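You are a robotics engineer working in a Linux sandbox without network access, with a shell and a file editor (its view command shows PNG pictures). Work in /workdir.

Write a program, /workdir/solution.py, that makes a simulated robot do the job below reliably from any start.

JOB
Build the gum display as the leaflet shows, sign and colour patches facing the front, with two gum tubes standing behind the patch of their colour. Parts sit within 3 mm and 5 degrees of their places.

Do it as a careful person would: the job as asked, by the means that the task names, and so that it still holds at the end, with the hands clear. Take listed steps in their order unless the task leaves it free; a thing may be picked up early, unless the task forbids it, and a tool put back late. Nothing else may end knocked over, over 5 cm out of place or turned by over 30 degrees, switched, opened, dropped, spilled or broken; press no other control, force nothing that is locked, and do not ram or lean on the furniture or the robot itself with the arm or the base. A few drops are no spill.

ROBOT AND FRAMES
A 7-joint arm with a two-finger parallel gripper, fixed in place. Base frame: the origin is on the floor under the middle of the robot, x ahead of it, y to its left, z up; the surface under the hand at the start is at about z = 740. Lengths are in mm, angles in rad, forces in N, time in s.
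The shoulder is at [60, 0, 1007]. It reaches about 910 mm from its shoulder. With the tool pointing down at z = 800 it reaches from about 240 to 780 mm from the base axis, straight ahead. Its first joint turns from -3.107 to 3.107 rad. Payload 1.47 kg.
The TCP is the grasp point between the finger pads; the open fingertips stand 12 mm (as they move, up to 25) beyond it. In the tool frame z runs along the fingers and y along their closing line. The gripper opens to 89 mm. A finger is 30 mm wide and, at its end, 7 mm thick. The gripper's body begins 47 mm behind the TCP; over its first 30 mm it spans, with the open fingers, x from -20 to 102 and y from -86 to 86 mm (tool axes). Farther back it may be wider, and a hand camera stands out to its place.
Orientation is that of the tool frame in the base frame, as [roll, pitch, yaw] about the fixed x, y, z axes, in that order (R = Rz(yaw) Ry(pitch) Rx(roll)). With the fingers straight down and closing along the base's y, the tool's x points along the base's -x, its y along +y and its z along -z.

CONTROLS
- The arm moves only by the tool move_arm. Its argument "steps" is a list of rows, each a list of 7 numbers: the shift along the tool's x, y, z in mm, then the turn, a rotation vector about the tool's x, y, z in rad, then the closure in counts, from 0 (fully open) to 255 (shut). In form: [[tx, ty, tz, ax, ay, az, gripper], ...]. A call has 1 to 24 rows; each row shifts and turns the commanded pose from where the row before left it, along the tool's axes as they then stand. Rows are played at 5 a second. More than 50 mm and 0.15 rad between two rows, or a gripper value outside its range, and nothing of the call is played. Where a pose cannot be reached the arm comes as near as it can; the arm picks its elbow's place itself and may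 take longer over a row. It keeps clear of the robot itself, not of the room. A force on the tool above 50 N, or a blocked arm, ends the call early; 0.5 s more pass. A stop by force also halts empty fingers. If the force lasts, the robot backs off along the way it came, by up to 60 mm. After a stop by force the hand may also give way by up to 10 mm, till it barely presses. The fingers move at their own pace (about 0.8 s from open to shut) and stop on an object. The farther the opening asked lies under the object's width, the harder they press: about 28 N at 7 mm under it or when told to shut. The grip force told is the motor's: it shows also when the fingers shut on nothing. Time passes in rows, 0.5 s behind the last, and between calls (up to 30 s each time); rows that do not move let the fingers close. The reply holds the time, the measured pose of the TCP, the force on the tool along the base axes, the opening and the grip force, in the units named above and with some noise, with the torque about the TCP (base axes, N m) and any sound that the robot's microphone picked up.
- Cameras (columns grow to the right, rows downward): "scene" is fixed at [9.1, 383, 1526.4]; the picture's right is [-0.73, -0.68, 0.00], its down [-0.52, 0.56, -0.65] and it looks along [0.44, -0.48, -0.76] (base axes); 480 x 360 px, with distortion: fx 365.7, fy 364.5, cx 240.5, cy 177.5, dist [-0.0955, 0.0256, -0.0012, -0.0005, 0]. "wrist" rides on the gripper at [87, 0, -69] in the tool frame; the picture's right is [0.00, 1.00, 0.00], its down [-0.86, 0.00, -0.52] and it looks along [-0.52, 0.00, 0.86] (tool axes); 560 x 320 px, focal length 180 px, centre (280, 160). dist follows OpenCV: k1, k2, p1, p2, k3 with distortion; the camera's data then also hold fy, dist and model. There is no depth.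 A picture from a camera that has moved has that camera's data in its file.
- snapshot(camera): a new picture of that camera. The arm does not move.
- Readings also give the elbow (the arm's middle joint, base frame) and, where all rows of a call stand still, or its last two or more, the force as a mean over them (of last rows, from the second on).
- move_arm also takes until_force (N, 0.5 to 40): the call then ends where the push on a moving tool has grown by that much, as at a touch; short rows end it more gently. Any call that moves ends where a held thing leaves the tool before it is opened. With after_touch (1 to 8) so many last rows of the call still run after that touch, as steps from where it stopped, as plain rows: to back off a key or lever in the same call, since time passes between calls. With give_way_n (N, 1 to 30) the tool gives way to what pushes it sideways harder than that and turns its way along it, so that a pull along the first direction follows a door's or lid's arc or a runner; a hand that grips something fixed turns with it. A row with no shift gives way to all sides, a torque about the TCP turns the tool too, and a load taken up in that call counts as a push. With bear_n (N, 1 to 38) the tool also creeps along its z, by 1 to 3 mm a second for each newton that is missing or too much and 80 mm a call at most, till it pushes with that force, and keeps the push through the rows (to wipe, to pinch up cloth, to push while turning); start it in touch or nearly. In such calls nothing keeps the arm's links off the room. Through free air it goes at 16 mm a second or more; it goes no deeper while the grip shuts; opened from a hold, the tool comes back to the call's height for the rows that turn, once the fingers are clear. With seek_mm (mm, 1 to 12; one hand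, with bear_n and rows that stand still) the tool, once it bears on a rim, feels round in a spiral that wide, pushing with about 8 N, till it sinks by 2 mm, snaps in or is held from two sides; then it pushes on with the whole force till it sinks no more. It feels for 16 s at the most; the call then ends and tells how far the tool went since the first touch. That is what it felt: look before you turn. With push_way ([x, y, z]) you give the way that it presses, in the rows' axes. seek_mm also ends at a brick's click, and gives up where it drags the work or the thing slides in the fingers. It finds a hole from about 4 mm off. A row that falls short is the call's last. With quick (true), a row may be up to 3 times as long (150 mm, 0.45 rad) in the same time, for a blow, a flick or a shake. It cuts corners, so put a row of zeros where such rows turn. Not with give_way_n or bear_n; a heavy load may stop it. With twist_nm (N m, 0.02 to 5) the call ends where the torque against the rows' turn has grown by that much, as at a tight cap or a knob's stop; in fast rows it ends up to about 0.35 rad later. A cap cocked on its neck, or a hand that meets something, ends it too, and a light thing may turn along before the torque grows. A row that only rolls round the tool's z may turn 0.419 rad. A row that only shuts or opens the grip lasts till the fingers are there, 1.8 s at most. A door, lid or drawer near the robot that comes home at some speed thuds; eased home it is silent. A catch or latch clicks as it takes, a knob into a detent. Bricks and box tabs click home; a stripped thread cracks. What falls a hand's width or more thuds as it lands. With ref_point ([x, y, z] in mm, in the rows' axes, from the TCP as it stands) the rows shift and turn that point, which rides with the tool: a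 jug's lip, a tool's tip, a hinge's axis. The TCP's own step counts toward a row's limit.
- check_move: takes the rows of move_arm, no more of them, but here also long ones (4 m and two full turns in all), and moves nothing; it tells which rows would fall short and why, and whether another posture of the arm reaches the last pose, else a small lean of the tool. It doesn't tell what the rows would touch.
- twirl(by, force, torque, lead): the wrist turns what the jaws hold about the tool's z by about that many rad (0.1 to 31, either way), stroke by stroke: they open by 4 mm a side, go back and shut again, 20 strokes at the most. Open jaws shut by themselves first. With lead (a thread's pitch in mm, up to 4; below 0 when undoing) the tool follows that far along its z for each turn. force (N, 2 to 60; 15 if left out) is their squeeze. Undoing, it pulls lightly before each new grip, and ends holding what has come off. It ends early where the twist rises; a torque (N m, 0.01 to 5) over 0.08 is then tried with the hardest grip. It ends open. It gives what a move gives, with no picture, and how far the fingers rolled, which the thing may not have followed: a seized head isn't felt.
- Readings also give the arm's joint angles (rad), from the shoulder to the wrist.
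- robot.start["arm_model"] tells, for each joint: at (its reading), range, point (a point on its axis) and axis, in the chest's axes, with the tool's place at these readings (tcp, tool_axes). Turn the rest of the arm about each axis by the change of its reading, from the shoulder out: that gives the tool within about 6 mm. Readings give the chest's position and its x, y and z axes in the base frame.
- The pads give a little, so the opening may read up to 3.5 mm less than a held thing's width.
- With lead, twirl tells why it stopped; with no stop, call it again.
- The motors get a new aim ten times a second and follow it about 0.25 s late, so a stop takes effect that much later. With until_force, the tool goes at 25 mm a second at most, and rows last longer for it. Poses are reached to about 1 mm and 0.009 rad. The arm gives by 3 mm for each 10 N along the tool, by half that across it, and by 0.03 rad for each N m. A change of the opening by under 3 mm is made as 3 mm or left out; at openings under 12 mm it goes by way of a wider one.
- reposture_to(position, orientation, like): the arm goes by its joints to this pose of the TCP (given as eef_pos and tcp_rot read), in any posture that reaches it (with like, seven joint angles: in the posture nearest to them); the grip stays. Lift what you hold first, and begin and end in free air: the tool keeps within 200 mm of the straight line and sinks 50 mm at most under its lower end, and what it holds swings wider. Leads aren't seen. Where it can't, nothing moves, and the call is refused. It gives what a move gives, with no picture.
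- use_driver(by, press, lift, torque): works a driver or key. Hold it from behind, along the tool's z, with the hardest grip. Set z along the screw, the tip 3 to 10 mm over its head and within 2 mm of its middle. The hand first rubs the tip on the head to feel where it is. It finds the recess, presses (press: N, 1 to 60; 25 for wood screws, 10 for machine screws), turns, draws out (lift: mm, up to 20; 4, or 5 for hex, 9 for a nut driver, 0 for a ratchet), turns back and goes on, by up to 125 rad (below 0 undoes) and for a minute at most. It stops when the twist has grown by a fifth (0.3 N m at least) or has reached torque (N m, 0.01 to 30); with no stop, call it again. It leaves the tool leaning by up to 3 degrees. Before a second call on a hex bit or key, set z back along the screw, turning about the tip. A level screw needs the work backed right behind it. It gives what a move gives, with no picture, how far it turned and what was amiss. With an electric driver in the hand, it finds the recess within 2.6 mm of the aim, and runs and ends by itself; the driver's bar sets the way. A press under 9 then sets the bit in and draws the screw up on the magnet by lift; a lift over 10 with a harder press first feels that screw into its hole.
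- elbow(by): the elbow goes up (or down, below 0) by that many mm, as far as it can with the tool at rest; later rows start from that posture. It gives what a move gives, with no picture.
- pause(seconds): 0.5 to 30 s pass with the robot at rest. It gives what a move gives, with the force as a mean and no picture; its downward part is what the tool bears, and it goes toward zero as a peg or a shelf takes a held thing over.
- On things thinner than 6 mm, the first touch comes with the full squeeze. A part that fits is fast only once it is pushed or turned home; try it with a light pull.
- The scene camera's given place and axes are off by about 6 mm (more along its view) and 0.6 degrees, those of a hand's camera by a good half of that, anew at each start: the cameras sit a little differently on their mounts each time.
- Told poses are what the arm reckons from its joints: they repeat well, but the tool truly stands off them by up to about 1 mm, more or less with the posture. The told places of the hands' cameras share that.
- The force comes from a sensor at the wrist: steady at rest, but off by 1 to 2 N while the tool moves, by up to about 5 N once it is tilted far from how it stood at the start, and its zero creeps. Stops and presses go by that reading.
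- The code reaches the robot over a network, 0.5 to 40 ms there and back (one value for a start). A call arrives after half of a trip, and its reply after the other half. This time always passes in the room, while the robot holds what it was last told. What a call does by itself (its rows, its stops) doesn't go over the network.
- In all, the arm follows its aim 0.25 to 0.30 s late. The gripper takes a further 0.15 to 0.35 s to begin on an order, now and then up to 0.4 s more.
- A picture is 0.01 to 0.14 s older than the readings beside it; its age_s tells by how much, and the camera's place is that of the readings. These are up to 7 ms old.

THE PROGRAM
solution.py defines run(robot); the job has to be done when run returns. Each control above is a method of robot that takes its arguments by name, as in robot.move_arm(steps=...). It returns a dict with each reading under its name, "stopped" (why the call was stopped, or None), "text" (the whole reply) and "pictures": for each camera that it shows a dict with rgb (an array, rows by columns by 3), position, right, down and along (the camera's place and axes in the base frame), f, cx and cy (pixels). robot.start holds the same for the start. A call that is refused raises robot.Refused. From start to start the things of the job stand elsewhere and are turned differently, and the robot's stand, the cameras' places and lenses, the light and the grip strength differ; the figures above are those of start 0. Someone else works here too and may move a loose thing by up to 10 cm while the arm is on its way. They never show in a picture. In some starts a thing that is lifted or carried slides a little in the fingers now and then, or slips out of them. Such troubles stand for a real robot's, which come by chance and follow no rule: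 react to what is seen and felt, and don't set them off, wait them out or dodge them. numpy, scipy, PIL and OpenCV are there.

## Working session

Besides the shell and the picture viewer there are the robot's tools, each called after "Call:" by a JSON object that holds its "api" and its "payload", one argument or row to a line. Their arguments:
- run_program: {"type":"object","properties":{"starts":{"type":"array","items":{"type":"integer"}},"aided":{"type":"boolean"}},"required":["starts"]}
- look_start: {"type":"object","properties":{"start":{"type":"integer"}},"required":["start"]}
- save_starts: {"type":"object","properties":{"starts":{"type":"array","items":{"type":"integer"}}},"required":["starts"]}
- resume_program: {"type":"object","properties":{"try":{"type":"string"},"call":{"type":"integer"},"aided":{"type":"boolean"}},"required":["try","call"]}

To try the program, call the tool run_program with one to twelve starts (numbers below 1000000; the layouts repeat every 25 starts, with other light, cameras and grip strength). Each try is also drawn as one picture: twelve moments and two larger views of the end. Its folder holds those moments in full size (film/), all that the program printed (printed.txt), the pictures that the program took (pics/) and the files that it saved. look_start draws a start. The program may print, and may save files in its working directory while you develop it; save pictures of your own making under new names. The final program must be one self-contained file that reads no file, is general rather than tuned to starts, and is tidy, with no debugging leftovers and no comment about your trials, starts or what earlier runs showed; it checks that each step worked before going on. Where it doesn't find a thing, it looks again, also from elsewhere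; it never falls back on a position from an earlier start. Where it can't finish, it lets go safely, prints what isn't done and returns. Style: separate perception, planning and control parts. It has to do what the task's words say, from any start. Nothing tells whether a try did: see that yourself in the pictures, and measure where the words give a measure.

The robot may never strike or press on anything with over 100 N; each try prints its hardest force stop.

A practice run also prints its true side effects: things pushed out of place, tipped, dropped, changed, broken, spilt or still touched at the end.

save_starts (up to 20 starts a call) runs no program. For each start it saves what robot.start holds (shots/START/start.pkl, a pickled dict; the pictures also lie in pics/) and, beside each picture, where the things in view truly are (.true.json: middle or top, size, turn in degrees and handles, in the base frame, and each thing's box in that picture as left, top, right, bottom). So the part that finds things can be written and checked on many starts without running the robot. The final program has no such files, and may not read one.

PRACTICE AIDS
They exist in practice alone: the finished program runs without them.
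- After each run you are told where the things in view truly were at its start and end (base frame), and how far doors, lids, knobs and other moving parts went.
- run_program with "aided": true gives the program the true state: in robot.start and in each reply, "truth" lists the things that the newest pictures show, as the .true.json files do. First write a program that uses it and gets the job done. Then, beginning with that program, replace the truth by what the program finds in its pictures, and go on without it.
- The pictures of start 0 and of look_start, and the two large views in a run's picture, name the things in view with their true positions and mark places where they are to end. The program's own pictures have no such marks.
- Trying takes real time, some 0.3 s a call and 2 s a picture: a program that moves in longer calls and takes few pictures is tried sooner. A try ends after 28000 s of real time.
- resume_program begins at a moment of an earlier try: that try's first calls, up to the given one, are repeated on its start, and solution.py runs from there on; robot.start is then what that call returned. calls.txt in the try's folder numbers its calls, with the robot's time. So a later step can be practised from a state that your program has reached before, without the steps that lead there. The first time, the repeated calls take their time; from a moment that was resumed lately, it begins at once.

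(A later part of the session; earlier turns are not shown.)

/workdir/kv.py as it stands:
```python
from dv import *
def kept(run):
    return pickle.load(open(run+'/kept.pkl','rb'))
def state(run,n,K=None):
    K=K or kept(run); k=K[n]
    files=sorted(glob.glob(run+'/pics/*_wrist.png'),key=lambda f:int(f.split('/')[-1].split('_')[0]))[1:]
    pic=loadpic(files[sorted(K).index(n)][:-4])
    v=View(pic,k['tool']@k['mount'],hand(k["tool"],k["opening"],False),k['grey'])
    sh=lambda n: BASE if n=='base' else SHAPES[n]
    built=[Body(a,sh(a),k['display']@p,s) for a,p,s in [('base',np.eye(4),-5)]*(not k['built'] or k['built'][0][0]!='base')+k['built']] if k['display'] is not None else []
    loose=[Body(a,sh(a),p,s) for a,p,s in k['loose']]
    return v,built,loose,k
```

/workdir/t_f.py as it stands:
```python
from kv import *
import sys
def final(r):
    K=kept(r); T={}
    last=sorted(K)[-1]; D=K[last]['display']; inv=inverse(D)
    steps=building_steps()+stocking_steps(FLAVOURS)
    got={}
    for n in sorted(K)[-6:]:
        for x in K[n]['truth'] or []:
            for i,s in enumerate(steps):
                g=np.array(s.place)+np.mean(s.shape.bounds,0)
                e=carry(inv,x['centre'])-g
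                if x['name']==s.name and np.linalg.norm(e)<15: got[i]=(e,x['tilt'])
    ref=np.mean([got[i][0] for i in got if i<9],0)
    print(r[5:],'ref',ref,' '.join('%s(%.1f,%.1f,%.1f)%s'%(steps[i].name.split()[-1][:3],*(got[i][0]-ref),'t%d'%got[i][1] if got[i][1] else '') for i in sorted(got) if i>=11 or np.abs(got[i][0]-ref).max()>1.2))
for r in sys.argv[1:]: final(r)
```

Call:
{"api": "run_program", "payload": {
  "starts": [8,15,17,20,21,22],
  "aided": true
}}

```text
start 8: the program ran to its end; ended at 1111 s after 717 calls; force stops 0; side effects: none; picture: runs/037_start8/film.png
truly, at the start (base frame, mm): side panel middle [613.0, 281.0, 802.0], turned -45.0 degrees; side panel middle [694.0, 200.0, 802.0], turned -45.0 degrees; step block middle [303.0, 563.0, 763.0], turned -45.0 degrees; low wall middle [193.0, 415.0, 776.0], turned -45.0 degrees; medium wall middle [247.0, 469.0, 785.0], turned -45.0 degrees; tall wall middle [220.0, 442.0, 790.0], turned -45.0 degrees; lane divider middle [586.0, 308.0, 777.0], turned -45.0 degrees; lane divider middle [640.0, 254.0, 777.0], turned -45.0 degrees; lane divider middle [667.0, 227.0, 777.0], turned -45.0 degrees; sign post middle [329.0, 647.0, 820.0], turned -45.0 degrees; sign post middle [385.0, 591.0, 820.0], turned -45.0 degrees; header sign middle [274.0, 496.0, 789.0], turned -45.0 degrees; teal gum tube middle [499.0, 219.0, 787.0], turned -10.0 degrees; teal gum tube middle [499.0, 123.0, 787.0], turned -61.0 degrees; orange gum tube middle [595.0, 123.0, 787.0], turned 24.0 degrees; orange gum tube middle [385.0, 216.0, 787.0], turned 87.0 degrees
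truly, at the end (base frame, mm): side panel middle [555.0, 357.0, 806.0], turned -45.0 degrees; side panel middle [421.0, 491.0, 806.0], turned -45.0 degrees; step block middle [505.0, 440.0, 785.0], turned -45.0 degrees; low wall middle [454.0, 390.0, 794.0], turned -45.0 degrees; medium wall middle [488.0, 423.0, 803.0], turned -45.0 degrees; tall wall middle [522.0, 457.0, 808.0], turned -45.0 degrees; lane divider middle [455.0, 457.0, 825.0], turned -45.0 degrees; lane divider middle [488.0, 423.0, 825.0], turned -45.0 degrees; lane divider middle [522.0, 390.0, 825.0], turned -45.0 degrees; sign post middle [488.0, 531.0, 824.0], turned -45.0 degrees; sign post middle [594.0, 425.0, 824.0], turned -45.0 degrees; header sign middle [541.0, 478.0, 898.0], turned -45.0 degrees; teal gum tube middle [455.0, 492.0, 837.0], turned 54.0 degrees; teal gum tube middle [420.0, 456.0, 809.0], turned -30.0 degrees; orange gum tube middle [453.0, 423.0, 809.0], turned 92.0 degrees; orange gum tube middle [488.0, 457.0, 837.0], turned 145.0 degrees

start 15: the program ran to its end; ended at 1077 s after 668 calls; force stops 0; side effects: none; picture: runs/037_start15/film.png
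truly, at the start (base frame, mm): side panel middle [648.0, 104.0, 802.0], turned -45.0 degrees; side panel middle [729.0, 23.0, 802.0], turned -45.0 degrees; step block middle [338.0, 386.0, 763.0], turned -45.0 degrees; low wall middle [228.0, 238.0, 776.0], turned -45.0 degrees; medium wall middle [282.0, 292.0, 785.0], turned -45.0 degrees; tall wall middle [255.0, 265.0, 790.0], turned -45.0 degrees; lane divider middle [622.0, 131.0, 777.0], turned -45.0 degrees; lane divider middle [675.0, 77.0, 777.0], turned -45.0 degrees; lane divider middle [702.0, 50.0, 777.0], turned -45.0 degrees; sign post middle [364.0, 470.0, 820.0], turned -45.0 degrees; sign post middle [421.0, 414.0, 820.0], turned -45.0 degrees; header sign middle [309.0, 319.0, 789.0], turned -45.0 degrees; teal gum tube middle [535.0, 42.0, 787.0], turned -10.0 degrees; teal gum tube middle [535.0, -54.0, 787.0], turned -61.0 degrees; orange gum tube middle [631.0, -54.0, 787.0], turned 24.0 degrees; orange gum tube middle [438.0, 42.0, 787.0], turned -95.0 degrees
truly, at the end (base frame, mm): side panel middle [590.0, 180.0, 806.0], turned -45.0 degrees; side panel middle [456.0, 314.0, 806.0], turned -45.0 degrees; step block middle [540.0, 264.0, 785.0], turned -45.0 degrees; low wall middle [489.0, 213.0, 794.0], turned -45.0 degrees; medium wall middle [523.0, 247.0, 803.0], turned -45.0 degrees; tall wall middle [557.0, 281.0, 808.0], turned -45.0 degrees; lane divider middle [489.0, 280.0, 825.0], turned -45.0 degrees; lane divider middle [523.0, 246.0, 825.0], turned -45.0 degrees; lane divider middle [557.0, 213.0, 825.0], turned -45.0 degrees; sign post middle [524.0, 354.0, 824.0], turned -45.0 degrees; sign post middle [630.0, 248.0, 824.0], turned -45.0 degrees; header sign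 middle [577.0, 301.0, 898.0], turned -45.0 degrees; teal gum tube middle [489.0, 314.0, 837.0], turned 74.0 degrees; teal gum tube middle [455.0, 279.0, 809.0], turned -10.0 degrees; orange gum tube middle [489.0, 246.0, 809.0], turned 108.0 degrees; orange gum tube middle [523.0, 281.0, 837.0], turned -12.0 degrees

start 17: the program ran to its end; ended at 1020 s after 617 calls; force stops 0; side effects: none; picture: runs/037_start17/film.png
truly, at the start (base frame, mm): side panel middle [578.0, 245.0, 802.0], turned -45.0 degrees; side panel middle [658.0, 165.0, 802.0], turned -45.0 degrees; step block middle [267.0, 528.0, 763.0], turned -45.0 degrees; medium wall middle [211.0, 433.0, 785.0], turned -45.0 degrees; lane divider middle [551.0, 272.0, 777.0], turned -45.0 degrees; lane divider middle [605.0, 219.0, 777.0], turned -45.0 degrees; lane divider middle [631.0, 192.0, 777.0], turned -45.0 degrees; sign post middle [293.0, 612.0, 820.0], turned -45.0 degrees; sign post middle [350.0, 555.0, 820.0], turned -45.0 degrees; header sign middle [238.0, 460.0, 789.0], turned -45.0 degrees; teal gum tube middle [464.0, 184.0, 787.0], turned -10.0 degrees; teal gum tube middle [464.0, 88.0, 787.0], turned -61.0 degrees; orange gum tube middle [560.0, 88.0, 787.0], turned 24.0 degrees; orange gum tube middle [368.0, 184.0, 787.0], turned -95.0 degrees; purple gum tube middle [512.0, 40.0, 787.0], turned -44.0 degrees; purple gum tube middle [512.0, 136.0, 787.0], turned 7.0 degrees
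truly, at the end (base frame, mm): side panel middle [519.0, 322.0, 806.0], turned -45.0 degrees; side panel middle [385.0, 456.0, 806.0], turned -45.0 degrees; step block middle [469.0, 407.0, 785.0], turned -45.0 degrees; low wall middle [418.0, 355.0, 794.0], turned -45.0 degrees; medium wall middle [452.0, 389.0, 803.0], turned -45.0 degrees; tall wall middle [486.0, 423.0, 808.0], turned -45.0 degrees; lane divider middle [418.0, 422.0, 825.0], turned -45.0 degrees; lane divider middle [451.0, 389.0, 825.0], turned -45.0 degrees; lane divider middle [485.0, 355.0, 825.0], turned -45.0 degrees; sign post middle [453.0, 496.0, 824.0], turned -44.0 degrees; sign post middle [559.0, 390.0, 824.0], turned -45.0 degrees; header sign middle [506.0, 443.0, 898.0], turned -45.0 degrees; teal gum tube middle [418.0, 455.0, 837.0], turned 56.0 degrees; teal gum tube middle [383.0, 421.0, 809.0], turned -26.0 degrees; orange gum tube middle [417.0, 388.0, 809.0], turned 94.0 degrees; orange gum tube middle [452.0, 422.0, 837.0], turned -33.0 degrees

start 20: the program ran to its end; ended at 1121 s after 686 calls; force stops 0; side effects: none; picture: runs/037_start20/film.png
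truly, at the start (base frame, mm): side panel middle [613.0, 210.0, 802.0], turned -45.0 degrees; side panel middle [694.0, 130.0, 802.0], turned -45.0 degrees; step block middle [303.0, 492.0, 763.0], turned -45.0 degrees; low wall middle [193.0, 344.0, 776.0], turned -45.0 degrees; medium wall middle [247.0, 398.0, 785.0], turned -45.0 degrees; tall wall middle [220.0, 371.0, 790.0], turned -45.0 degrees; lane divider middle [586.0, 237.0, 777.0], turned -45.0 degrees; lane divider middle [640.0, 183.0, 777.0], turned -45.0 degrees; lane divider middle [667.0, 156.0, 777.0], turned -45.0 degrees; sign post middle [329.0, 576.0, 820.0], turned -45.0 degrees; sign post middle [385.0, 520.0, 820.0], turned -45.0 degrees; header sign middle [274.0, 425.0, 789.0], turned -45.0 degrees; teal gum tube middle [499.0, 149.0, 787.0], turned -10.0 degrees; teal gum tube middle [499.0, 52.0, 787.0], turned -61.0 degrees; orange gum tube middle [595.0, 52.0, 787.0], turned 24.0 degrees; orange gum tube middle [405.0, 159.0, 787.0], turned 39.0 degrees
truly, at the end (base frame, mm): side panel middle [555.0, 287.0, 806.0], turned -45.0 degrees; side panel middle [421.0, 421.0, 806.0], turned -45.0 degrees; step block middle [504.0, 370.0, 785.0], turned -45.0 degrees; low wall middle [454.0, 320.0, 794.0], turned -45.0 degrees; medium wall middle [488.0, 354.0, 803.0], turned -45.0 degrees; tall wall middle [522.0, 388.0, 808.0], turned -45.0 degrees; lane divider middle [455.0, 387.0, 825.0], turned -45.0 degrees; lane divider middle [488.0, 354.0, 825.0], turned -46.0 degrees; lane divider middle [522.0, 320.0, 825.0], turned -46.0 degrees; sign post middle [488.0, 460.0, 824.0], turned -45.0 degrees; sign post middle [594.0, 354.0, 824.0], turned -45.0 degrees; header sign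 middle [542.0, 407.0, 898.0], turned -45.0 degrees; teal gum tube middle [455.0, 421.0, 837.0], turned 33.0 degrees; teal gum tube middle [421.0, 387.0, 809.0], turned -22.0 degrees; orange gum tube middle [454.0, 353.0, 809.0], turned 98.0 degrees; orange gum tube middle [489.0, 387.0, 837.0], turned 105.0 degrees

start 21: the program ran to its end; ended at 1054 s after 636 calls; force stops 0; side effects: none; picture: runs/037_start21/film.png
truly, at the start (base frame, mm): side panel middle [613.0, 210.0, 802.0], turned -45.0 degrees; side panel middle [694.0, 129.0, 802.0], turned -45.0 degrees; step block middle [303.0, 492.0, 763.0], turned -45.0 degrees; low wall middle [193.0, 344.0, 776.0], turned -45.0 degrees; medium wall middle [247.0, 398.0, 785.0], turned -45.0 degrees; tall wall middle [220.0, 371.0, 790.0], turned -45.0 degrees; lane divider middle [586.0, 237.0, 777.0], turned -45.0 degrees; lane divider middle [640.0, 183.0, 777.0], turned -45.0 degrees; lane divider middle [667.0, 156.0, 777.0], turned -45.0 degrees; sign post middle [329.0, 576.0, 820.0], turned -45.0 degrees; sign post middle [385.0, 520.0, 820.0], turned -45.0 degrees; header sign middle [274.0, 425.0, 789.0], turned -45.0 degrees; teal gum tube middle [499.0, 148.0, 787.0], turned -10.0 degrees; teal gum tube middle [499.0, 52.0, 787.0], turned -61.0 degrees; orange gum tube middle [595.0, 52.0, 787.0], turned 24.0 degrees; orange gum tube middle [403.0, 148.0, 787.0], turned -95.0 degrees
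truly, at the end (base frame, mm): side panel middle [555.0, 286.0, 806.0], turned -45.0 degrees; side panel middle [421.0, 420.0, 806.0], turned -45.0 degrees; step block middle [504.0, 371.0, 785.0], turned -45.0 degrees; low wall middle [454.0, 319.0, 794.0], turned -45.0 degrees; medium wall middle [488.0, 353.0, 803.0], turned -45.0 degrees; tall wall middle [522.0, 387.0, 808.0], turned -45.0 degrees; lane divider middle [454.0, 386.0, 825.0], turned -45.0 degrees; lane divider middle [487.0, 353.0, 825.0], turned -45.0 degrees; lane divider middle [521.0, 319.0, 825.0], turned -45.0 degrees; sign post middle [489.0, 460.0, 824.0], turned -45.0 degrees; sign post middle [595.0, 354.0, 824.0], turned -45.0 degrees; header sign middle [542.0, 407.0, 898.0], turned -45.0 degrees; teal gum tube middle [455.0, 421.0, 837.0], turned 33.0 degrees; teal gum tube middle [420.0, 387.0, 809.0], turned -22.0 degrees; orange gum tube middle [454.0, 352.0, 809.0], turned 98.0 degrees; orange gum tube middle [489.0, 387.0, 837.0], turned -28.0 degrees

start 22: the program ran to its end; ended at 1082 s after 665 calls; force stops 0; side effects: none; picture: runs/037_start22/film.png
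truly, at the start (base frame, mm): side panel middle [684.0, 139.0, 802.0], turned -45.0 degrees; side panel middle [764.0, 59.0, 802.0], turned -45.0 degrees; step block middle [373.0, 422.0, 763.0], turned -45.0 degrees; low wall middle [264.0, 274.0, 776.0], turned -45.0 degrees; medium wall middle [317.0, 327.0, 785.0], turned -45.0 degrees; tall wall middle [291.0, 301.0, 790.0], turned -45.0 degrees; lane divider middle [657.0, 166.0, 777.0], turned -45.0 degrees; lane divider middle [711.0, 113.0, 777.0], turned -45.0 degrees; lane divider middle [737.0, 86.0, 777.0], turned -45.0 degrees; sign post middle [399.0, 506.0, 820.0], turned -45.0 degrees; sign post middle [456.0, 449.0, 820.0], turned -45.0 degrees; header sign middle [344.0, 354.0, 789.0], turned -45.0 degrees; teal gum tube middle [588.0, 88.0, 787.0], turned -101.0 degrees; teal gum tube middle [570.0, -18.0, 787.0], turned -61.0 degrees; orange gum tube middle [666.0, -18.0, 787.0], turned 24.0 degrees; orange gum tube middle [474.0, 78.0, 787.0], turned -95.0 degrees
truly, at the end (base frame, mm): side panel middle [625.0, 215.0, 806.0], turned -45.0 degrees; side panel middle [491.0, 350.0, 806.0], turned -45.0 degrees; step block middle [575.0, 300.0, 785.0], turned -45.0 degrees; low wall middle [524.0, 249.0, 794.0], turned -45.0 degrees; medium wall middle [558.0, 283.0, 803.0], turned -45.0 degrees; tall wall middle [592.0, 316.0, 808.0], turned -45.0 degrees; lane divider middle [525.0, 316.0, 825.0], turned -45.0 degrees; lane divider middle [558.0, 283.0, 825.0], turned -45.0 degrees; lane divider middle [591.0, 249.0, 825.0], turned -45.0 degrees; sign post middle [559.0, 389.0, 824.0], turned -45.0 degrees; sign post middle [665.0, 284.0, 824.0], turned -45.0 degrees; header sign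 middle [612.0, 337.0, 898.0], turned -45.0 degrees; teal gum tube middle [525.0, 349.0, 837.0], turned -21.0 degrees; teal gum tube middle [491.0, 316.0, 809.0], turned -14.0 degrees; orange gum tube middle [524.0, 282.0, 809.0], turned 105.0 degrees; orange gum tube middle [558.0, 316.0, 837.0], turned -16.0 degrees
```

```bash
cd /workdir && export OMP_NUM_THREADS=1 OPENBLAS_NUM_THREADS=1; python rs.py runs/037_*; python t_f.py runs/037_*
```

```text
## runs/037_start15 
 |panel@63  |panel@109  |step block@141 D(0.1,0.8,-2)0.61 p(-0.1,-1.2)0.98  |tall wall@167  |medium wall@191 SLID4.2 SLID4.2 PRESS True 0.41  |low wall@225  |divider@254  |divider@280  |divider@306 SLID13.8 SLID13.5 PRESS True 0.26  |sign post@340  |sign post@362  |header sign@383 p(0.8,-0.2)0.59  |teal@414 p(-0.6,0.5)0.61  |orange@443  |purple@473  |white@498  |teal@527  |orange@552  |purple@578 SLID4.8 SLID5.0  |white@606 p(0.0,-1.3)0.91 SET RIGHT [ 0.01 -1.33] True  |teal@643  |orange@646  |purple@649 p(-0.0,0.4)0.60  |white@652  |teal@655  |orange@658  |purple@661  |white@664
## runs/037_start17 
 |panel@64 D(0.2,0.7,1)0.58  |panel@101 D(1.1,-0.7,-0)0.63  |step block@135  |tall wall@155  |medium wall@181  |low wall@207  |divider@234  |divider@255  |divider@276  |sign post@298  |sign post@318  |header sign@343  |teal@375  |orange@400  |purple@429  |white@455  |teal@480  |orange@505  |purple@530  |white@559 SLID10.8 SLID11.8 g-10.7  |teal@592  |orange@595  |purple@598  |white@601  |teal@604  |orange@607  |purple@610  |white@613
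## runs/037_start20 
 |panel@66  |panel@115  |step block@152  |tall wall@177  |medium wall@203  |low wall@229  |divider@255  |divider@276 g23.1 SEEK0.1(-0.7,-0.0)  |divider@303  |sign post@324 D(-1.3,1.1,-3)0.69  |sign post@344  |header sign@364  |teal@396 p(1.3,0.2)0.87  |orange@425 p(0.5,1.5)0.67 SET RIGHT [0.47 1.49] True p(1.1,-0.4)0.72  |purple@463 p(1.6,0.6)0.84 SET RIGHT [1.56 0.64] True  |white@505 p(1.2,-0.6)0.61 SET RIGHT [ 1.19 -0.61] True  |teal@547 D(-0.6,-0.6,5)0.66 p(0.2,0.3)0.60  |orange@571  |purple@600  |white@624  |teal@648 p(1.1,0.1)0.65  |orange@651 p(1.2,-0.5)0.81 SET RIGHT [ 1.23 -0.5 ] True  |purple@667  |white@670  |teal@673 D(-0.5,-1.0,1)0.69  |orange@676 D(0.2,0.0,-0)0.68  |purple@679 D(0.4,0.1,-0)0.69  |white@682 D(0.1,0.5,-2)0.66
## runs/037_start21 
 |panel@63 SLID7.8 SLID7.8 PRESS True 1.26  |panel@102  |step block@139 D(-0.1,0.2,-0)0.63  |tall wall@164  |medium wall@190  |low wall@216  |divider@247  |divider@270  |divider@297  |sign post@320  |sign post@341  |header sign@365  |teal@397  |orange@422 p(1.2,0.1)0.69  |purple@451  |white@478  |teal@503  |orange@529  |purple@558  |white@584  |teal@611 p(1.1,0.0)0.65  |orange@614 p(1.1,0.3)0.78  |purple@617  |white@620  |teal@623 p(1.1,0.2)0.82  |orange@626  |purple@629  |white@632
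## runs/037_start22 
 |panel@65  |panel@101 g2.8 PRESS True 1.66  |step block@161 D(0.5,0.9,1)0.60  |tall wall@186  |medium wall@214  |low wall@237  |divider@267  |divider@294  |divider@316  |sign post@338  |sign post@362  |header sign@384  |teal@415  |orange@445  |purple@474  |white@499  |teal@524  |orange@552  |purple@581  |white@605 SLID10.0 SLID10.0 g-9.4  |teal@640 p(-0.1,-0.5)0.52  |orange@643  |purple@646  |white@649  |teal@652  |orange@655  |purple@658  |white@661
## runs/037_start8 
 |panel@64  |panel@114  |step block@181  |tall wall@202 D(0.5,0.1,-4)0.65  |medium wall@228  |low wall@249  |divider@275  |divider@301  |divider@323  |sign post@344  |sign post@371 D(-2.5,-1.0,16)0.77 p(0.1,0.6)0.58  |header sign@397 SLID5.2 SLID5.0 PRESS True -0.14  |teal@460 p(0.4,0.3)0.59  |orange@485 p(1.4,-0.2)0.56 SET RIGHT [ 1.39 -0.2 ] True  |purple@524 p(-1.1,-0.6)0.62  |white@549 SLID27.0 SLID27.0 g-26.8  |teal@578  |orange@603 D(-0.3,0.2,-0)0.68  |purple@627 D(-0.4,-0.1,2)0.67  |white@656  |teal@686 p(0.6,0.3)0.43 PRESS True -0.99  |orange@695 p(0.8,0.3)0.61  |purple@698 p(-0.5,-0.2)0.51  |white@701  |teal@704 D(-0.8,0.1,-1)0.66  |orange@707  |purple@710  |white@713 D(0.4,0.2,-0)0.69
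037_start15 ref [0.03 0.19 0.09] sig(0.5,-0.1,-0.0) tub(-0.3,0.3,-0.0) tub(0.3,0.4,-0.0) tub(-1.1,-0.3,-0.0) tub(-0.5,-0.2,-0.0)
037_start17 ref [0.42 0.77 0.62] sig(0.5,-0.4,-0.0) tub(-1.0,-0.8,-0.0) tub(-0.4,-0.6,-0.0) tub(-1.8,0.1,-0.0) tub(-1.2,0.2,-0.0)
037_start20 ref [-0.4  -0.32 -0.47] blo(-1.2,0.2,-0.0) sig(-0.2,-0.5,-0.0) tub(0.2,-0.4,-0.0) tub(0.2,-1.0,-0.0) tub(0.1,-0.4,-0.0) tub(-0.6,-0.3,-0.0)
037_start21 ref [0.4  0.46 1.09] blo(0.3,1.3,-0.0) sig(0.6,0.0,-0.0) tub(0.7,0.0,-0.0) tub(0.9,-0.6,-0.0) tub(-0.1,0.5,-0.0) tub(-0.6,-0.7,-0.0)
037_start22 ref [0.2  0.27 1.33] sig(0.6,0.2,-0.0) tub(-0.4,-1.0,-0.0) tub(-0.4,-0.2,-0.0) tub(0.2,-0.3,-0.0) tub(-0.5,-0.2,-0.0)
037_start8 ref [ 0.13  0.75 -0.8 ] pos(0.4,1.6,-0.5) pos(-0.4,1.5,-0.5) sig(-0.0,1.6,-0.0) tub(0.7,0.8,-0.0) tub(-0.5,0.2,-0.0) tub(-1.5,-0.2,-0.0) tub(-1.3,0.6,-0.0)
```

View /workdir/runs/037_start15/film.png

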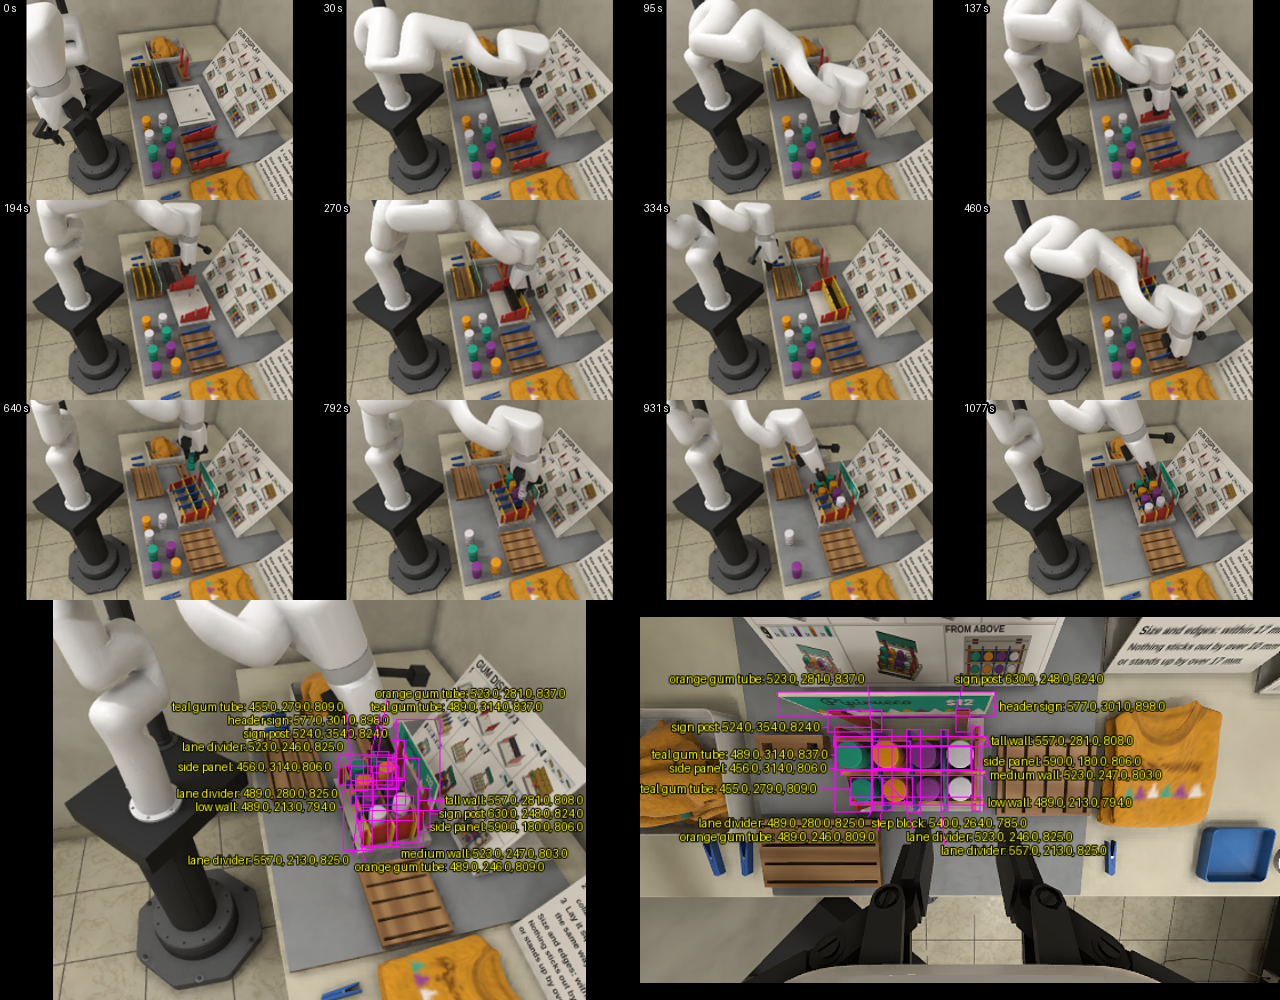

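Call:
{"api": "run_program", "payload": {
  "starts": [124,104,116,123,109,110,119,103,118,107],
  "aided": true
}}

```text
start 124: the program ran to its end; ended at 1027 s after 641 calls; force stops 0; side effects: none; picture: runs/038_start124/film.png
truly, at the start (base frame, mm): side panel middle [648.0, 175.0, 802.0], turned -45.0 degrees; side panel middle [729.0, 94.0, 802.0], turned -45.0 degrees; step block middle [338.0, 457.0, 763.0], turned -45.0 degrees; low wall middle [228.0, 309.0, 776.0], turned -45.0 degrees; medium wall middle [282.0, 363.0, 785.0], turned -45.0 degrees; tall wall middle [255.0, 336.0, 790.0], turned -45.0 degrees; lane divider middle [622.0, 202.0, 777.0], turned -45.0 degrees; lane divider middle [675.0, 148.0, 777.0], turned -45.0 degrees; lane divider middle [702.0, 121.0, 777.0], turned -45.0 degrees; sign post middle [364.0, 541.0, 820.0], turned -45.0 degrees; sign post middle [421.0, 484.0, 820.0], turned -45.0 degrees; header sign middle [309.0, 390.0, 789.0], turned -45.0 degrees; teal gum tube middle [535.0, 113.0, 787.0], turned -10.0 degrees; teal gum tube middle [535.0, 17.0, 787.0], turned -61.0 degrees; orange gum tube middle [631.0, 17.0, 787.0], turned 24.0 degrees; orange gum tube middle [428.0, 124.0, 787.0], turned 160.0 degrees
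truly, at the end (base frame, mm): side panel middle [590.0, 251.0, 806.0], turned -45.0 degrees; side panel middle [456.0, 385.0, 806.0], turned -45.0 degrees; step block middle [539.0, 335.0, 785.0], turned -45.0 degrees; low wall middle [489.0, 284.0, 794.0], turned -45.0 degrees; medium wall middle [523.0, 317.0, 803.0], turned -45.0 degrees; tall wall middle [557.0, 351.0, 808.0], turned -45.0 degrees; lane divider middle [490.0, 351.0, 825.0], turned -45.0 degrees; lane divider middle [523.0, 317.0, 825.0], turned -45.0 degrees; lane divider middle [556.0, 284.0, 825.0], turned -45.0 degrees; sign post middle [524.0, 425.0, 824.0], turned -45.0 degrees; sign post middle [630.0, 319.0, 824.0], turned -45.0 degrees; header sign middle [577.0, 372.0, 898.0], turned -45.0 degrees; teal gum tube middle [490.0, 385.0, 837.0], turned 37.0 degrees; teal gum tube middle [455.0, 351.0, 809.0], turned 12.0 degrees; orange gum tube middle [488.0, 317.0, 809.0], turned 102.0 degrees; orange gum tube middle [523.0, 351.0, 837.0], turned -128.0 degrees

start 104: the program ran to its end; ended at 1311 s after 810 calls; force stops 0; side effects: none; picture: runs/038_start104/film.png
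truly, at the start (base frame, mm): side panel middle [613.0, 210.0, 802.0], turned -45.0 degrees; side panel middle [694.0, 130.0, 802.0], turned -45.0 degrees; step block middle [303.0, 472.0, 763.0], turned 132.0 degrees; low wall middle [193.0, 344.0, 776.0], turned -45.0 degrees; medium wall middle [247.0, 398.0, 785.0], turned -45.0 degrees; tall wall middle [220.0, 371.0, 790.0], turned -45.0 degrees; lane divider middle [586.0, 237.0, 777.0], turned -45.0 degrees; lane divider middle [640.0, 183.0, 777.0], turned -45.0 degrees; lane divider middle [667.0, 156.0, 777.0], turned -45.0 degrees; sign post middle [329.0, 576.0, 820.0], turned -45.0 degrees; sign post middle [385.0, 520.0, 820.0], turned -45.0 degrees; header sign middle [274.0, 425.0, 789.0], turned -45.0 degrees; teal gum tube middle [499.0, 149.0, 787.0], turned -10.0 degrees; teal gum tube middle [499.0, 52.0, 787.0], turned -61.0 degrees; orange gum tube middle [595.0, 52.0, 787.0], turned 24.0 degrees; orange gum tube middle [403.0, 149.0, 787.0], turned -95.0 degrees
truly, at the end (base frame, mm): side panel middle [555.0, 286.0, 806.0], turned -45.0 degrees; side panel middle [421.0, 421.0, 806.0], turned -45.0 degrees; step block middle [505.0, 371.0, 785.0], turned 135.0 degrees; low wall middle [454.0, 320.0, 794.0], turned -45.0 degrees; medium wall middle [488.0, 354.0, 803.0], turned -45.0 degrees; tall wall middle [522.0, 387.0, 808.0], turned -45.0 degrees; lane divider middle [455.0, 387.0, 825.0], turned -45.0 degrees; lane divider middle [488.0, 353.0, 825.0], turned -45.0 degrees; lane divider middle [522.0, 320.0, 825.0], turned -45.0 degrees; sign post middle [488.0, 460.0, 824.0], turned -45.0 degrees; sign post middle [595.0, 354.0, 824.0], turned -45.0 degrees; header sign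 middle [542.0, 407.0, 898.0], turned -45.0 degrees; teal gum tube middle [455.0, 421.0, 837.0], turned 33.0 degrees; teal gum tube middle [420.0, 387.0, 809.0], turned -22.0 degrees; orange gum tube middle [454.0, 354.0, 809.0], turned 138.0 degrees; orange gum tube middle [489.0, 387.0, 837.0], turned -27.0 degrees
step block: things had to be moved before it could be taken the right way
purple gum tube: it slipped out of the fingers
purple gum tube: things had to be moved before it could be taken the right way
purple gum tube: things had to be moved before it could be taken the right way

start 116: the program ran to its end; ended at 1299 s after 803 calls; force stops 0; side effects: none; picture: runs/038_start116/film.png
truly, at the start (base frame, mm): side panel middle [482.0, -335.0, 802.0], turned -90.0 degrees; side panel middle [482.0, -449.0, 802.0], turned -90.0 degrees; step block middle [435.0, 82.0, 763.0], turned 93.0 degrees; low wall middle [280.0, 57.0, 776.0], turned -90.0 degrees; medium wall middle [356.0, 57.0, 785.0], turned -90.0 degrees; tall wall middle [318.0, 57.0, 790.0], turned -90.0 degrees; lane divider middle [482.0, -297.0, 777.0], turned -90.0 degrees; lane divider middle [482.0, -373.0, 777.0], turned -90.0 degrees; lane divider middle [482.0, -411.0, 777.0], turned -90.0 degrees; sign post middle [540.0, 125.0, 820.0], turned -90.0 degrees; sign post middle [540.0, 45.0, 820.0], turned -90.0 degrees; header sign middle [394.0, 57.0, 789.0], turned -90.0 degrees; teal gum tube middle [358.0, -298.0, 787.0], turned -55.0 degrees; teal gum tube middle [290.0, -366.0, 787.0], turned -106.0 degrees; orange gum tube middle [358.0, -434.0, 787.0], turned -21.0 degrees; orange gum tube middle [298.0, -216.0, 787.0], turned 124.0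 degrees
truly, at the end (base frame, mm): side panel middle [495.0, -240.0, 806.0], turned -90.0 degrees; side panel middle [495.0, -50.0, 806.0], turned -90.0 degrees; step block middle [519.0, -145.0, 785.0], turned 90.0 degrees; low wall middle [448.0, -145.0, 794.0], turned -90.0 degrees; medium wall middle [496.0, -145.0, 803.0], turned -90.0 degrees; tall wall middle [544.0, -145.0, 808.0], turned -90.0 degrees; lane divider middle [495.0, -97.0, 825.0], turned -90.0 degrees; lane divider middle [496.0, -145.0, 825.0], turned -90.0 degrees; lane divider middle [496.0, -193.0, 825.0], turned -90.0 degrees; sign post middle [571.0, -70.0, 824.0], turned -90.0 degrees; sign post middle [571.0, -220.0, 824.0], turned -90.0 degrees; header sign middle [571.0, -145.0, 898.0], turned -90.0 degrees; teal gum tube middle [519.0, -75.0, 837.0], turned 27.0 degrees; teal gum tube middle [471.0, -74.0, 809.0], turned -55.0 degrees; orange gum tube middle [471.0, -121.0, 809.0], turned 63.0 degrees; orange gum tube middle [518.0, -121.0, 837.0], turned -157.0 degrees
step block: the fingers did not close on it
step block: things had to be moved before it could be taken the right way
header sign: things had to be moved before it could be taken the right way

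start 123: the program ran to its end; ended at 1060 s after 649 calls; force stops 0; side effects: none; picture: runs/038_start123/film.png
truly, at the start (base frame, mm): side panel middle [578.0, 245.0, 802.0], turned -45.0 degrees; side panel middle [658.0, 165.0, 802.0], turned -45.0 degrees; step block middle [360.0, 623.0, 763.0], turned 136.0 degrees; low wall middle [158.0, 380.0, 776.0], turned -45.0 degrees; medium wall middle [211.0, 433.0, 785.0], turned -45.0 degrees; tall wall middle [184.0, 407.0, 790.0], turned -45.0 degrees; lane divider middle [551.0, 272.0, 777.0], turned -45.0 degrees; lane divider middle [605.0, 219.0, 777.0], turned -45.0 degrees; lane divider middle [631.0, 192.0, 777.0], turned -45.0 degrees; sign post middle [293.0, 612.0, 820.0], turned -45.0 degrees; sign post middle [350.0, 555.0, 820.0], turned -45.0 degrees; header sign middle [238.0, 460.0, 789.0], turned -45.0 degrees; teal gum tube middle [464.0, 184.0, 787.0], turned -10.0 degrees; teal gum tube middle [464.0, 88.0, 787.0], turned -61.0 degrees; orange gum tube middle [560.0, 88.0, 787.0], turned 24.0 degrees; orange gum tube middle [368.0, 184.0, 787.0], turned -95.0 degrees
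truly, at the end (base frame, mm): side panel middle [520.0, 322.0, 806.0], turned -45.0 degrees; side panel middle [385.0, 456.0, 806.0], turned -45.0 degrees; step block middle [470.0, 406.0, 785.0], turned 135.0 degrees; low wall middle [418.0, 355.0, 794.0], turned -45.0 degrees; medium wall middle [452.0, 389.0, 803.0], turned -45.0 degrees; tall wall middle [486.0, 423.0, 808.0], turned -45.0 degrees; lane divider middle [419.0, 422.0, 825.0], turned -45.0 degrees; lane divider middle [452.0, 389.0, 825.0], turned -45.0 degrees; lane divider middle [486.0, 355.0, 825.0], turned -45.0 degrees; sign post middle [453.0, 496.0, 824.0], turned -45.0 degrees; sign post middle [559.0, 390.0, 824.0], turned -45.0 degrees; header sign middle [506.0, 443.0, 898.0], turned -45.0 degrees; teal gum tube middle [418.0, 456.0, 837.0], turned 57.0 degrees; teal gum tube middle [385.0, 422.0, 809.0], turned -26.0 degrees; orange gum tube middle [419.0, 388.0, 809.0], turned 95.0 degrees; orange gum tube middle [452.0, 422.0, 837.0], turned -33.0 degrees

start 109: the program ran to its end; ended at 2145 s after 1716 calls; force stops 0; side effects: gd teal1 on the floor; picture: runs/038_start109/film.png
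truly, at the start (base frame, mm): side panel middle [719.0, 104.0, 802.0], turned -45.0 degrees; side panel middle [800.0, 23.0, 802.0], turned -45.0 degrees; step block middle [409.0, 386.0, 763.0], turned -45.0 degrees; low wall middle [299.0, 238.0, 776.0], turned -45.0 degrees; medium wall middle [353.0, 292.0, 785.0], turned -45.0 degrees; tall wall middle [326.0, 265.0, 790.0], turned -45.0 degrees; lane divider middle [692.0, 131.0, 777.0], turned -45.0 degrees; lane divider middle [746.0, 77.0, 777.0], turned -45.0 degrees; lane divider middle [773.0, 50.0, 777.0], turned -45.0 degrees; sign post middle [435.0, 470.0, 820.0], turned -45.0 degrees; sign post middle [491.0, 414.0, 820.0], turned -45.0 degrees; header sign middle [380.0, 319.0, 789.0], turned -45.0 degrees; teal gum tube middle [605.0, 43.0, 787.0], turned -10.0 degrees; teal gum tube middle [605.0, -54.0, 787.0], turned -61.0 degrees; orange gum tube middle [701.0, -54.0, 787.0], turned 24.0 degrees; orange gum tube middle [491.0, 50.0, 787.0], turned -37.0 degrees
truly, at the end (base frame, mm): side panel middle [661.0, 180.0, 806.0], turned -45.0 degrees; side panel middle [527.0, 314.0, 806.0], turned -45.0 degrees; low wall middle [560.0, 213.0, 794.0], turned -45.0 degrees; medium wall middle [594.0, 247.0, 803.0], turned -45.0 degrees; tall wall middle [628.0, 281.0, 808.0], turned -45.0 degrees; lane divider middle [560.0, 280.0, 825.0], turned -45.0 degrees; lane divider middle [594.0, 247.0, 825.0], turned -45.0 degrees; lane divider middle [628.0, 213.0, 825.0], turned -45.0 degrees; sign post middle [594.0, 354.0, 824.0], turned -45.0 degrees; sign post middle [701.0, 248.0, 824.0], turned -45.0 degrees; header sign middle [647.0, 301.0, 898.0], turned -45.0 degrees; teal gum tube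 middle [560.0, 314.0, 837.0], turned 74.0 degrees; orange gum tube middle [701.0, -54.0, 787.0], turned 24.0 degrees; orange gum tube middle [594.0, 281.0, 837.0], turned 46.0 degrees; purple gum tube middle [653.0, -102.0, 787.0], turned -44.0 degrees; purple gum tube middle [628.0, 246.0, 837.0], turned 96.0 degrees
teal gum tube: it slipped out of the fingers
teal gum tube: the arm fell short
teal gum tube: the arm fell short
teal gum tube: the arm fell short
teal gum tube: the arm fell short
teal gum tube: the arm fell short
teal gum tube: the arm fell short
teal gum tube: the arm fell short
teal gum tube: the arm fell short
teal gum tube: the arm fell short
teal gum tube: the arm fell short
teal gum tube: the arm fell short
teal gum tube: the arm fell short
teal gum tube: the arm fell short
Not finished: the teal gum tube could not be put in place. Not in place: teal gum tube, orange gum tube, purple gum tube, white gum tube.

start 110: the program ran to its end; ended at 988 s after 624 calls; force stops 0; side effects: none; picture: runs/038_start110/film.png
truly, at the start (base frame, mm): side panel middle [684.0, 210.0, 802.0], turned -45.0 degrees; side panel middle [764.0, 130.0, 802.0], turned -45.0 degrees; step block middle [373.0, 492.0, 763.0], turned -45.0 degrees; low wall middle [264.0, 344.0, 776.0], turned -45.0 degrees; medium wall middle [317.0, 398.0, 785.0], turned -45.0 degrees; tall wall middle [291.0, 371.0, 790.0], turned -45.0 degrees; lane divider middle [657.0, 237.0, 777.0], turned -45.0 degrees; lane divider middle [711.0, 183.0, 777.0], turned -45.0 degrees; lane divider middle [737.0, 156.0, 777.0], turned -45.0 degrees; sign post middle [399.0, 576.0, 820.0], turned -45.0 degrees; sign post middle [456.0, 520.0, 820.0], turned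 -45.0 degrees; header sign middle [344.0, 425.0, 789.0], turned -45.0 degrees; teal gum tube middle [570.0, 149.0, 787.0], turned -10.0 degrees; teal gum tube middle [570.0, 52.0, 787.0], turned -61.0 degrees; orange gum tube middle [666.0, 52.0, 787.0], turned 24.0 degrees; orange gum tube middle [474.0, 149.0, 787.0], turned -95.0 degrees
truly, at the end (base frame, mm): side panel middle [625.0, 286.0, 806.0], turned -45.0 degrees; side panel middle [491.0, 420.0, 806.0], turned -45.0 degrees; step block middle [576.0, 371.0, 785.0], turned -45.0 degrees; low wall middle [524.0, 319.0, 794.0], turned -45.0 degrees; medium wall middle [558.0, 353.0, 803.0], turned -45.0 degrees; tall wall middle [592.0, 387.0, 808.0], turned -45.0 degrees; lane divider middle [525.0, 386.0, 825.0], turned -45.0 degrees; lane divider middle [558.0, 353.0, 825.0], turned -45.0 degrees; lane divider middle [592.0, 319.0, 825.0], turned -45.0 degrees; sign post middle [559.0, 460.0, 824.0], turned -45.0 degrees; sign post middle [665.0, 354.0, 824.0], turned -45.0 degrees; header sign middle [612.0, 407.0, 898.0], turned -45.0 degrees; teal gum tube middle [526.0, 420.0, 837.0], turned 63.0 degrees; teal gum tube middle [490.0, 386.0, 809.0], turned -21.0 degrees; orange gum tube middle [524.0, 352.0, 809.0], turned 99.0 degrees; orange gum tube middle [558.0, 386.0, 837.0], turned -24.0 degrees

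start 119: the program ran to its end; ended at 630 s after 737 calls; force stops 0; side effects: none; picture: runs/038_start119/film.png
truly, at the start (base frame, mm): side panel middle [719.0, 175.0, 802.0], turned -45.0 degrees; side panel middle [800.0, 94.0, 802.0], turned -45.0 degrees; step block middle [409.0, 457.0, 763.0], turned -45.0 degrees; low wall middle [299.0, 309.0, 776.0], turned -45.0 degrees; medium wall middle [353.0, 363.0, 785.0], turned -45.0 degrees; tall wall middle [326.0, 336.0, 790.0], turned -45.0 degrees; lane divider middle [692.0, 202.0, 777.0], turned -45.0 degrees; lane divider middle [746.0, 148.0, 777.0], turned -45.0 degrees; lane divider middle [773.0, 121.0, 777.0], turned -45.0 degrees; sign post middle [435.0, 541.0, 820.0], turned -45.0 degrees; sign post middle [491.0, 484.0, 820.0], turned -45.0 degrees; header sign middle [380.0, 390.0, 789.0], turned -45.0 degrees; teal gum tube middle [605.0, 113.0, 787.0], turned -10.0 degrees; teal gum tube middle [605.0, 17.0, 787.0], turned -61.0 degrees; orange gum tube middle [708.0, 36.0, 787.0], turned 34.0 degrees; orange gum tube middle [509.0, 113.0, 787.0], turned -95.0 degrees
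truly, at the end (base frame, mm): side panel middle [661.0, 250.0, 806.0], turned -45.0 degrees; side panel middle [527.0, 384.0, 806.0], turned -45.0 degrees; step block middle [611.0, 335.0, 785.0], turned -45.0 degrees; low wall middle [560.0, 283.0, 794.0], turned -45.0 degrees; medium wall middle [594.0, 317.0, 803.0], turned -45.0 degrees; tall wall middle [628.0, 351.0, 808.0], turned -45.0 degrees; lane divider middle [561.0, 350.0, 825.0], turned -45.0 degrees; lane divider middle [594.0, 317.0, 825.0], turned -45.0 degrees; lane divider middle [627.0, 283.0, 825.0], turned -45.0 degrees; sign post middle [595.0, 425.0, 824.0], turned -44.0 degrees; sign post middle [701.0, 319.0, 824.0], turned -46.0 degrees; header sign middle [649.0, 370.0, 910.0], turned -45.0 degrees; teal gum tube middle [605.0, 113.0, 787.0], turned -10.0 degrees; teal gum tube middle [605.0, 17.0, 787.0], turned -61.0 degrees; orange gum tube middle [708.0, 36.0, 787.0], turned 34.0 degrees; orange gum tube middle [509.0, 113.0, 787.0], turned -95.0 degrees
header sign: it does not sit in its place
Not finished: the hand has no room to take the header sign. Not in place: header sign, teal gum tube, orange gum tube, purple gum tube, white gum tube, teal gum tube, orange gum tube, purple gum tube, white gum tube.

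start 103: the program ran to its end; ended at 1254 s after 741 calls; force stops 0; side effects: none; picture: runs/038_start103/film.png
truly, at the start (base frame, mm): side panel middle [482.0, -285.0, 802.0], turned -90.0 degrees; side panel middle [482.0, -399.0, 802.0], turned -90.0 degrees; step block middle [462.0, 134.0, 763.0], turned -90.0 degrees; low wall middle [280.0, 107.0, 776.0], turned -90.0 degrees; medium wall middle [356.0, 107.0, 785.0], turned -90.0 degrees; tall wall middle [318.0, 107.0, 790.0], turned -90.0 degrees; lane divider middle [482.0, -247.0, 777.0], turned -90.0 degrees; lane divider middle [482.0, -323.0, 777.0], turned -90.0 degrees; lane divider middle [482.0, -361.0, 777.0], turned -90.0 degrees; sign post middle [540.0, 175.0, 820.0], turned -90.0 degrees; sign post middle [540.0, 95.0, 820.0], turned -90.0 degrees; header sign middle [394.0, 107.0, 789.0], turned -90.0 degrees; teal gum tube middle [377.0, -246.0, 787.0], turned -55.0 degrees; teal gum tube middle [290.0, -316.0, 787.0], turned -106.0 degrees; orange gum tube middle [358.0, -384.0, 787.0], turned -21.0 degrees; orange gum tube middle [290.0, -180.0, 787.0], turned -140.0 degrees
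truly, at the end (base frame, mm): side panel middle [494.0, -190.0, 806.0], turned -90.0 degrees; side panel middle [494.0, 0.0, 806.0], turned -90.0 degrees; step block middle [518.0, -95.0, 785.0], turned -90.0 degrees; low wall middle [446.0, -95.0, 794.0], turned -90.0 degrees; medium wall middle [494.0, -95.0, 803.0], turned -90.0 degrees; tall wall middle [542.0, -95.0, 808.0], turned -90.0 degrees; lane divider middle [494.0, -48.0, 825.0], turned -90.0 degrees; lane divider middle [494.0, -95.0, 825.0], turned -90.0 degrees; lane divider middle [493.0, -143.0, 825.0], turned -90.0 degrees; sign post middle [570.0, -20.0, 824.0], turned -90.0 degrees; sign post middle [570.0, -170.0, 824.0], turned -90.0 degrees; header sign middle [570.0, -95.0, 898.0], turned -90.0 degrees; teal gum tube middle [518.0, -24.0, 837.0], turned 21.0 degrees; teal gum tube middle [469.0, -25.0, 809.0], turned -59.0 degrees; orange gum tube middle [470.0, -72.0, 809.0], turned 61.0 degrees; orange gum tube middle [518.0, -72.0, 837.0], turned -66.0 degrees
lane divider: it slipped out of the fingers
lane divider: it does not sit in its place
lane divider: things had to be moved before it could be taken the right way

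start 118: the program ran to its end; ended at 1152 s after 741 calls; force stops 0; side effects: none; picture: runs/038_start118/film.png
truly, at the start (base frame, mm): side panel middle [578.0, 245.0, 802.0], turned -45.0 degrees; side panel middle [658.0, 165.0, 802.0], turned -45.0 degrees; step block middle [267.0, 528.0, 763.0], turned -45.0 degrees; low wall middle [158.0, 380.0, 776.0], turned -45.0 degrees; medium wall middle [211.0, 433.0, 785.0], turned -45.0 degrees; tall wall middle [184.0, 407.0, 790.0], turned -45.0 degrees; lane divider middle [551.0, 272.0, 777.0], turned -45.0 degrees; lane divider middle [605.0, 219.0, 777.0], turned -45.0 degrees; lane divider middle [631.0, 192.0, 777.0], turned -45.0 degrees; sign post middle [293.0, 612.0, 820.0], turned -45.0 degrees; sign post middle [350.0, 555.0, 820.0], turned -45.0 degrees; header sign middle [238.0, 460.0, 789.0], turned -45.0 degrees; teal gum tube middle [464.0, 184.0, 787.0], turned -10.0 degrees; teal gum tube middle [454.0, 76.0, 787.0], turned -119.0 degrees; orange gum tube middle [560.0, 88.0, 787.0], turned 24.0 degrees; orange gum tube middle [368.0, 184.0, 787.0], turned -95.0 degrees
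truly, at the end (base frame, mm): side panel middle [519.0, 322.0, 806.0], turned -45.0 degrees; side panel middle [385.0, 456.0, 806.0], turned -45.0 degrees; step block middle [469.0, 406.0, 785.0], turned -45.0 degrees; low wall middle [418.0, 355.0, 794.0], turned -45.0 degrees; medium wall middle [452.0, 389.0, 803.0], turned -45.0 degrees; tall wall middle [486.0, 423.0, 808.0], turned -45.0 degrees; lane divider middle [418.0, 422.0, 825.0], turned -45.0 degrees; lane divider middle [452.0, 389.0, 825.0], turned -45.0 degrees; lane divider middle [485.0, 355.0, 825.0], turned -45.0 degrees; sign post middle [453.0, 496.0, 824.0], turned -45.0 degrees; sign post middle [559.0, 390.0, 824.0], turned -45.0 degrees; header sign middle [506.0, 442.0, 898.0], turned -45.0 degrees; teal gum tube middle [418.0, 456.0, 837.0], turned 41.0 degrees; teal gum tube middle [385.0, 422.0, 809.0], turned -83.0 degrees; orange gum tube middle [418.0, 388.0, 809.0], turned 95.0 degrees; orange gum tube middle [452.0, 423.0, 837.0], turned -33.0 degrees
step block: it slipped out of the fingers
teal gum tube: it slipped out of the fingers

start 107: the program ran to its end; ended at 1045 s after 661 calls; force stops 0; side effects: none; picture: runs/038_start107/film.png
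truly, at the start (base frame, mm): side panel middle [648.0, 175.0, 802.0], turned -45.0 degrees; side panel middle [729.0, 94.0, 802.0], turned -45.0 degrees; step block middle [338.0, 457.0, 763.0], turned -45.0 degrees; low wall middle [228.0, 309.0, 776.0], turned -45.0 degrees; medium wall middle [282.0, 363.0, 785.0], turned -45.0 degrees; tall wall middle [255.0, 336.0, 790.0], turned -45.0 degrees; lane divider middle [622.0, 202.0, 777.0], turned -45.0 degrees; lane divider middle [675.0, 148.0, 777.0], turned -45.0 degrees; lane divider middle [702.0, 121.0, 777.0], turned -45.0 degrees; sign post middle [364.0, 541.0, 820.0], turned -45.0 degrees; sign post middle [421.0, 484.0, 820.0], turned -45.0 degrees; header sign middle [309.0, 390.0, 789.0], turned -45.0 degrees; teal gum tube middle [535.0, 113.0, 787.0], turned -10.0 degrees; teal gum tube middle [535.0, 17.0, 787.0], turned -61.0 degrees; orange gum tube middle [631.0, 17.0, 787.0], turned 24.0 degrees; orange gum tube middle [436.0, 102.0, 787.0], turned -1.0 degrees
truly, at the end (base frame, mm): side panel middle [591.0, 251.0, 806.0], turned -45.0 degrees; side panel middle [456.0, 386.0, 806.0], turned -45.0 degrees; step block middle [539.0, 335.0, 785.0], turned -45.0 degrees; low wall middle [490.0, 285.0, 794.0], turned -45.0 degrees; medium wall middle [524.0, 318.0, 803.0], turned -45.0 degrees; tall wall middle [558.0, 352.0, 808.0], turned -45.0 degrees; lane divider middle [490.0, 352.0, 825.0], turned -45.0 degrees; lane divider middle [524.0, 318.0, 825.0], turned -45.0 degrees; lane divider middle [557.0, 285.0, 825.0], turned -45.0 degrees; sign post middle [524.0, 425.0, 824.0], turned -45.0 degrees; sign post middle [630.0, 319.0, 824.0], turned -45.0 degrees; header sign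 middle [577.0, 372.0, 898.0], turned -45.0 degrees; teal gum tube middle [489.0, 385.0, 837.0], turned 66.0 degrees; teal gum tube middle [456.0, 351.0, 809.0], turned -17.0 degrees; orange gum tube middle [489.0, 318.0, 809.0], turned 102.0 degrees; orange gum tube middle [523.0, 351.0, 837.0], turned 73.0 degrees
```

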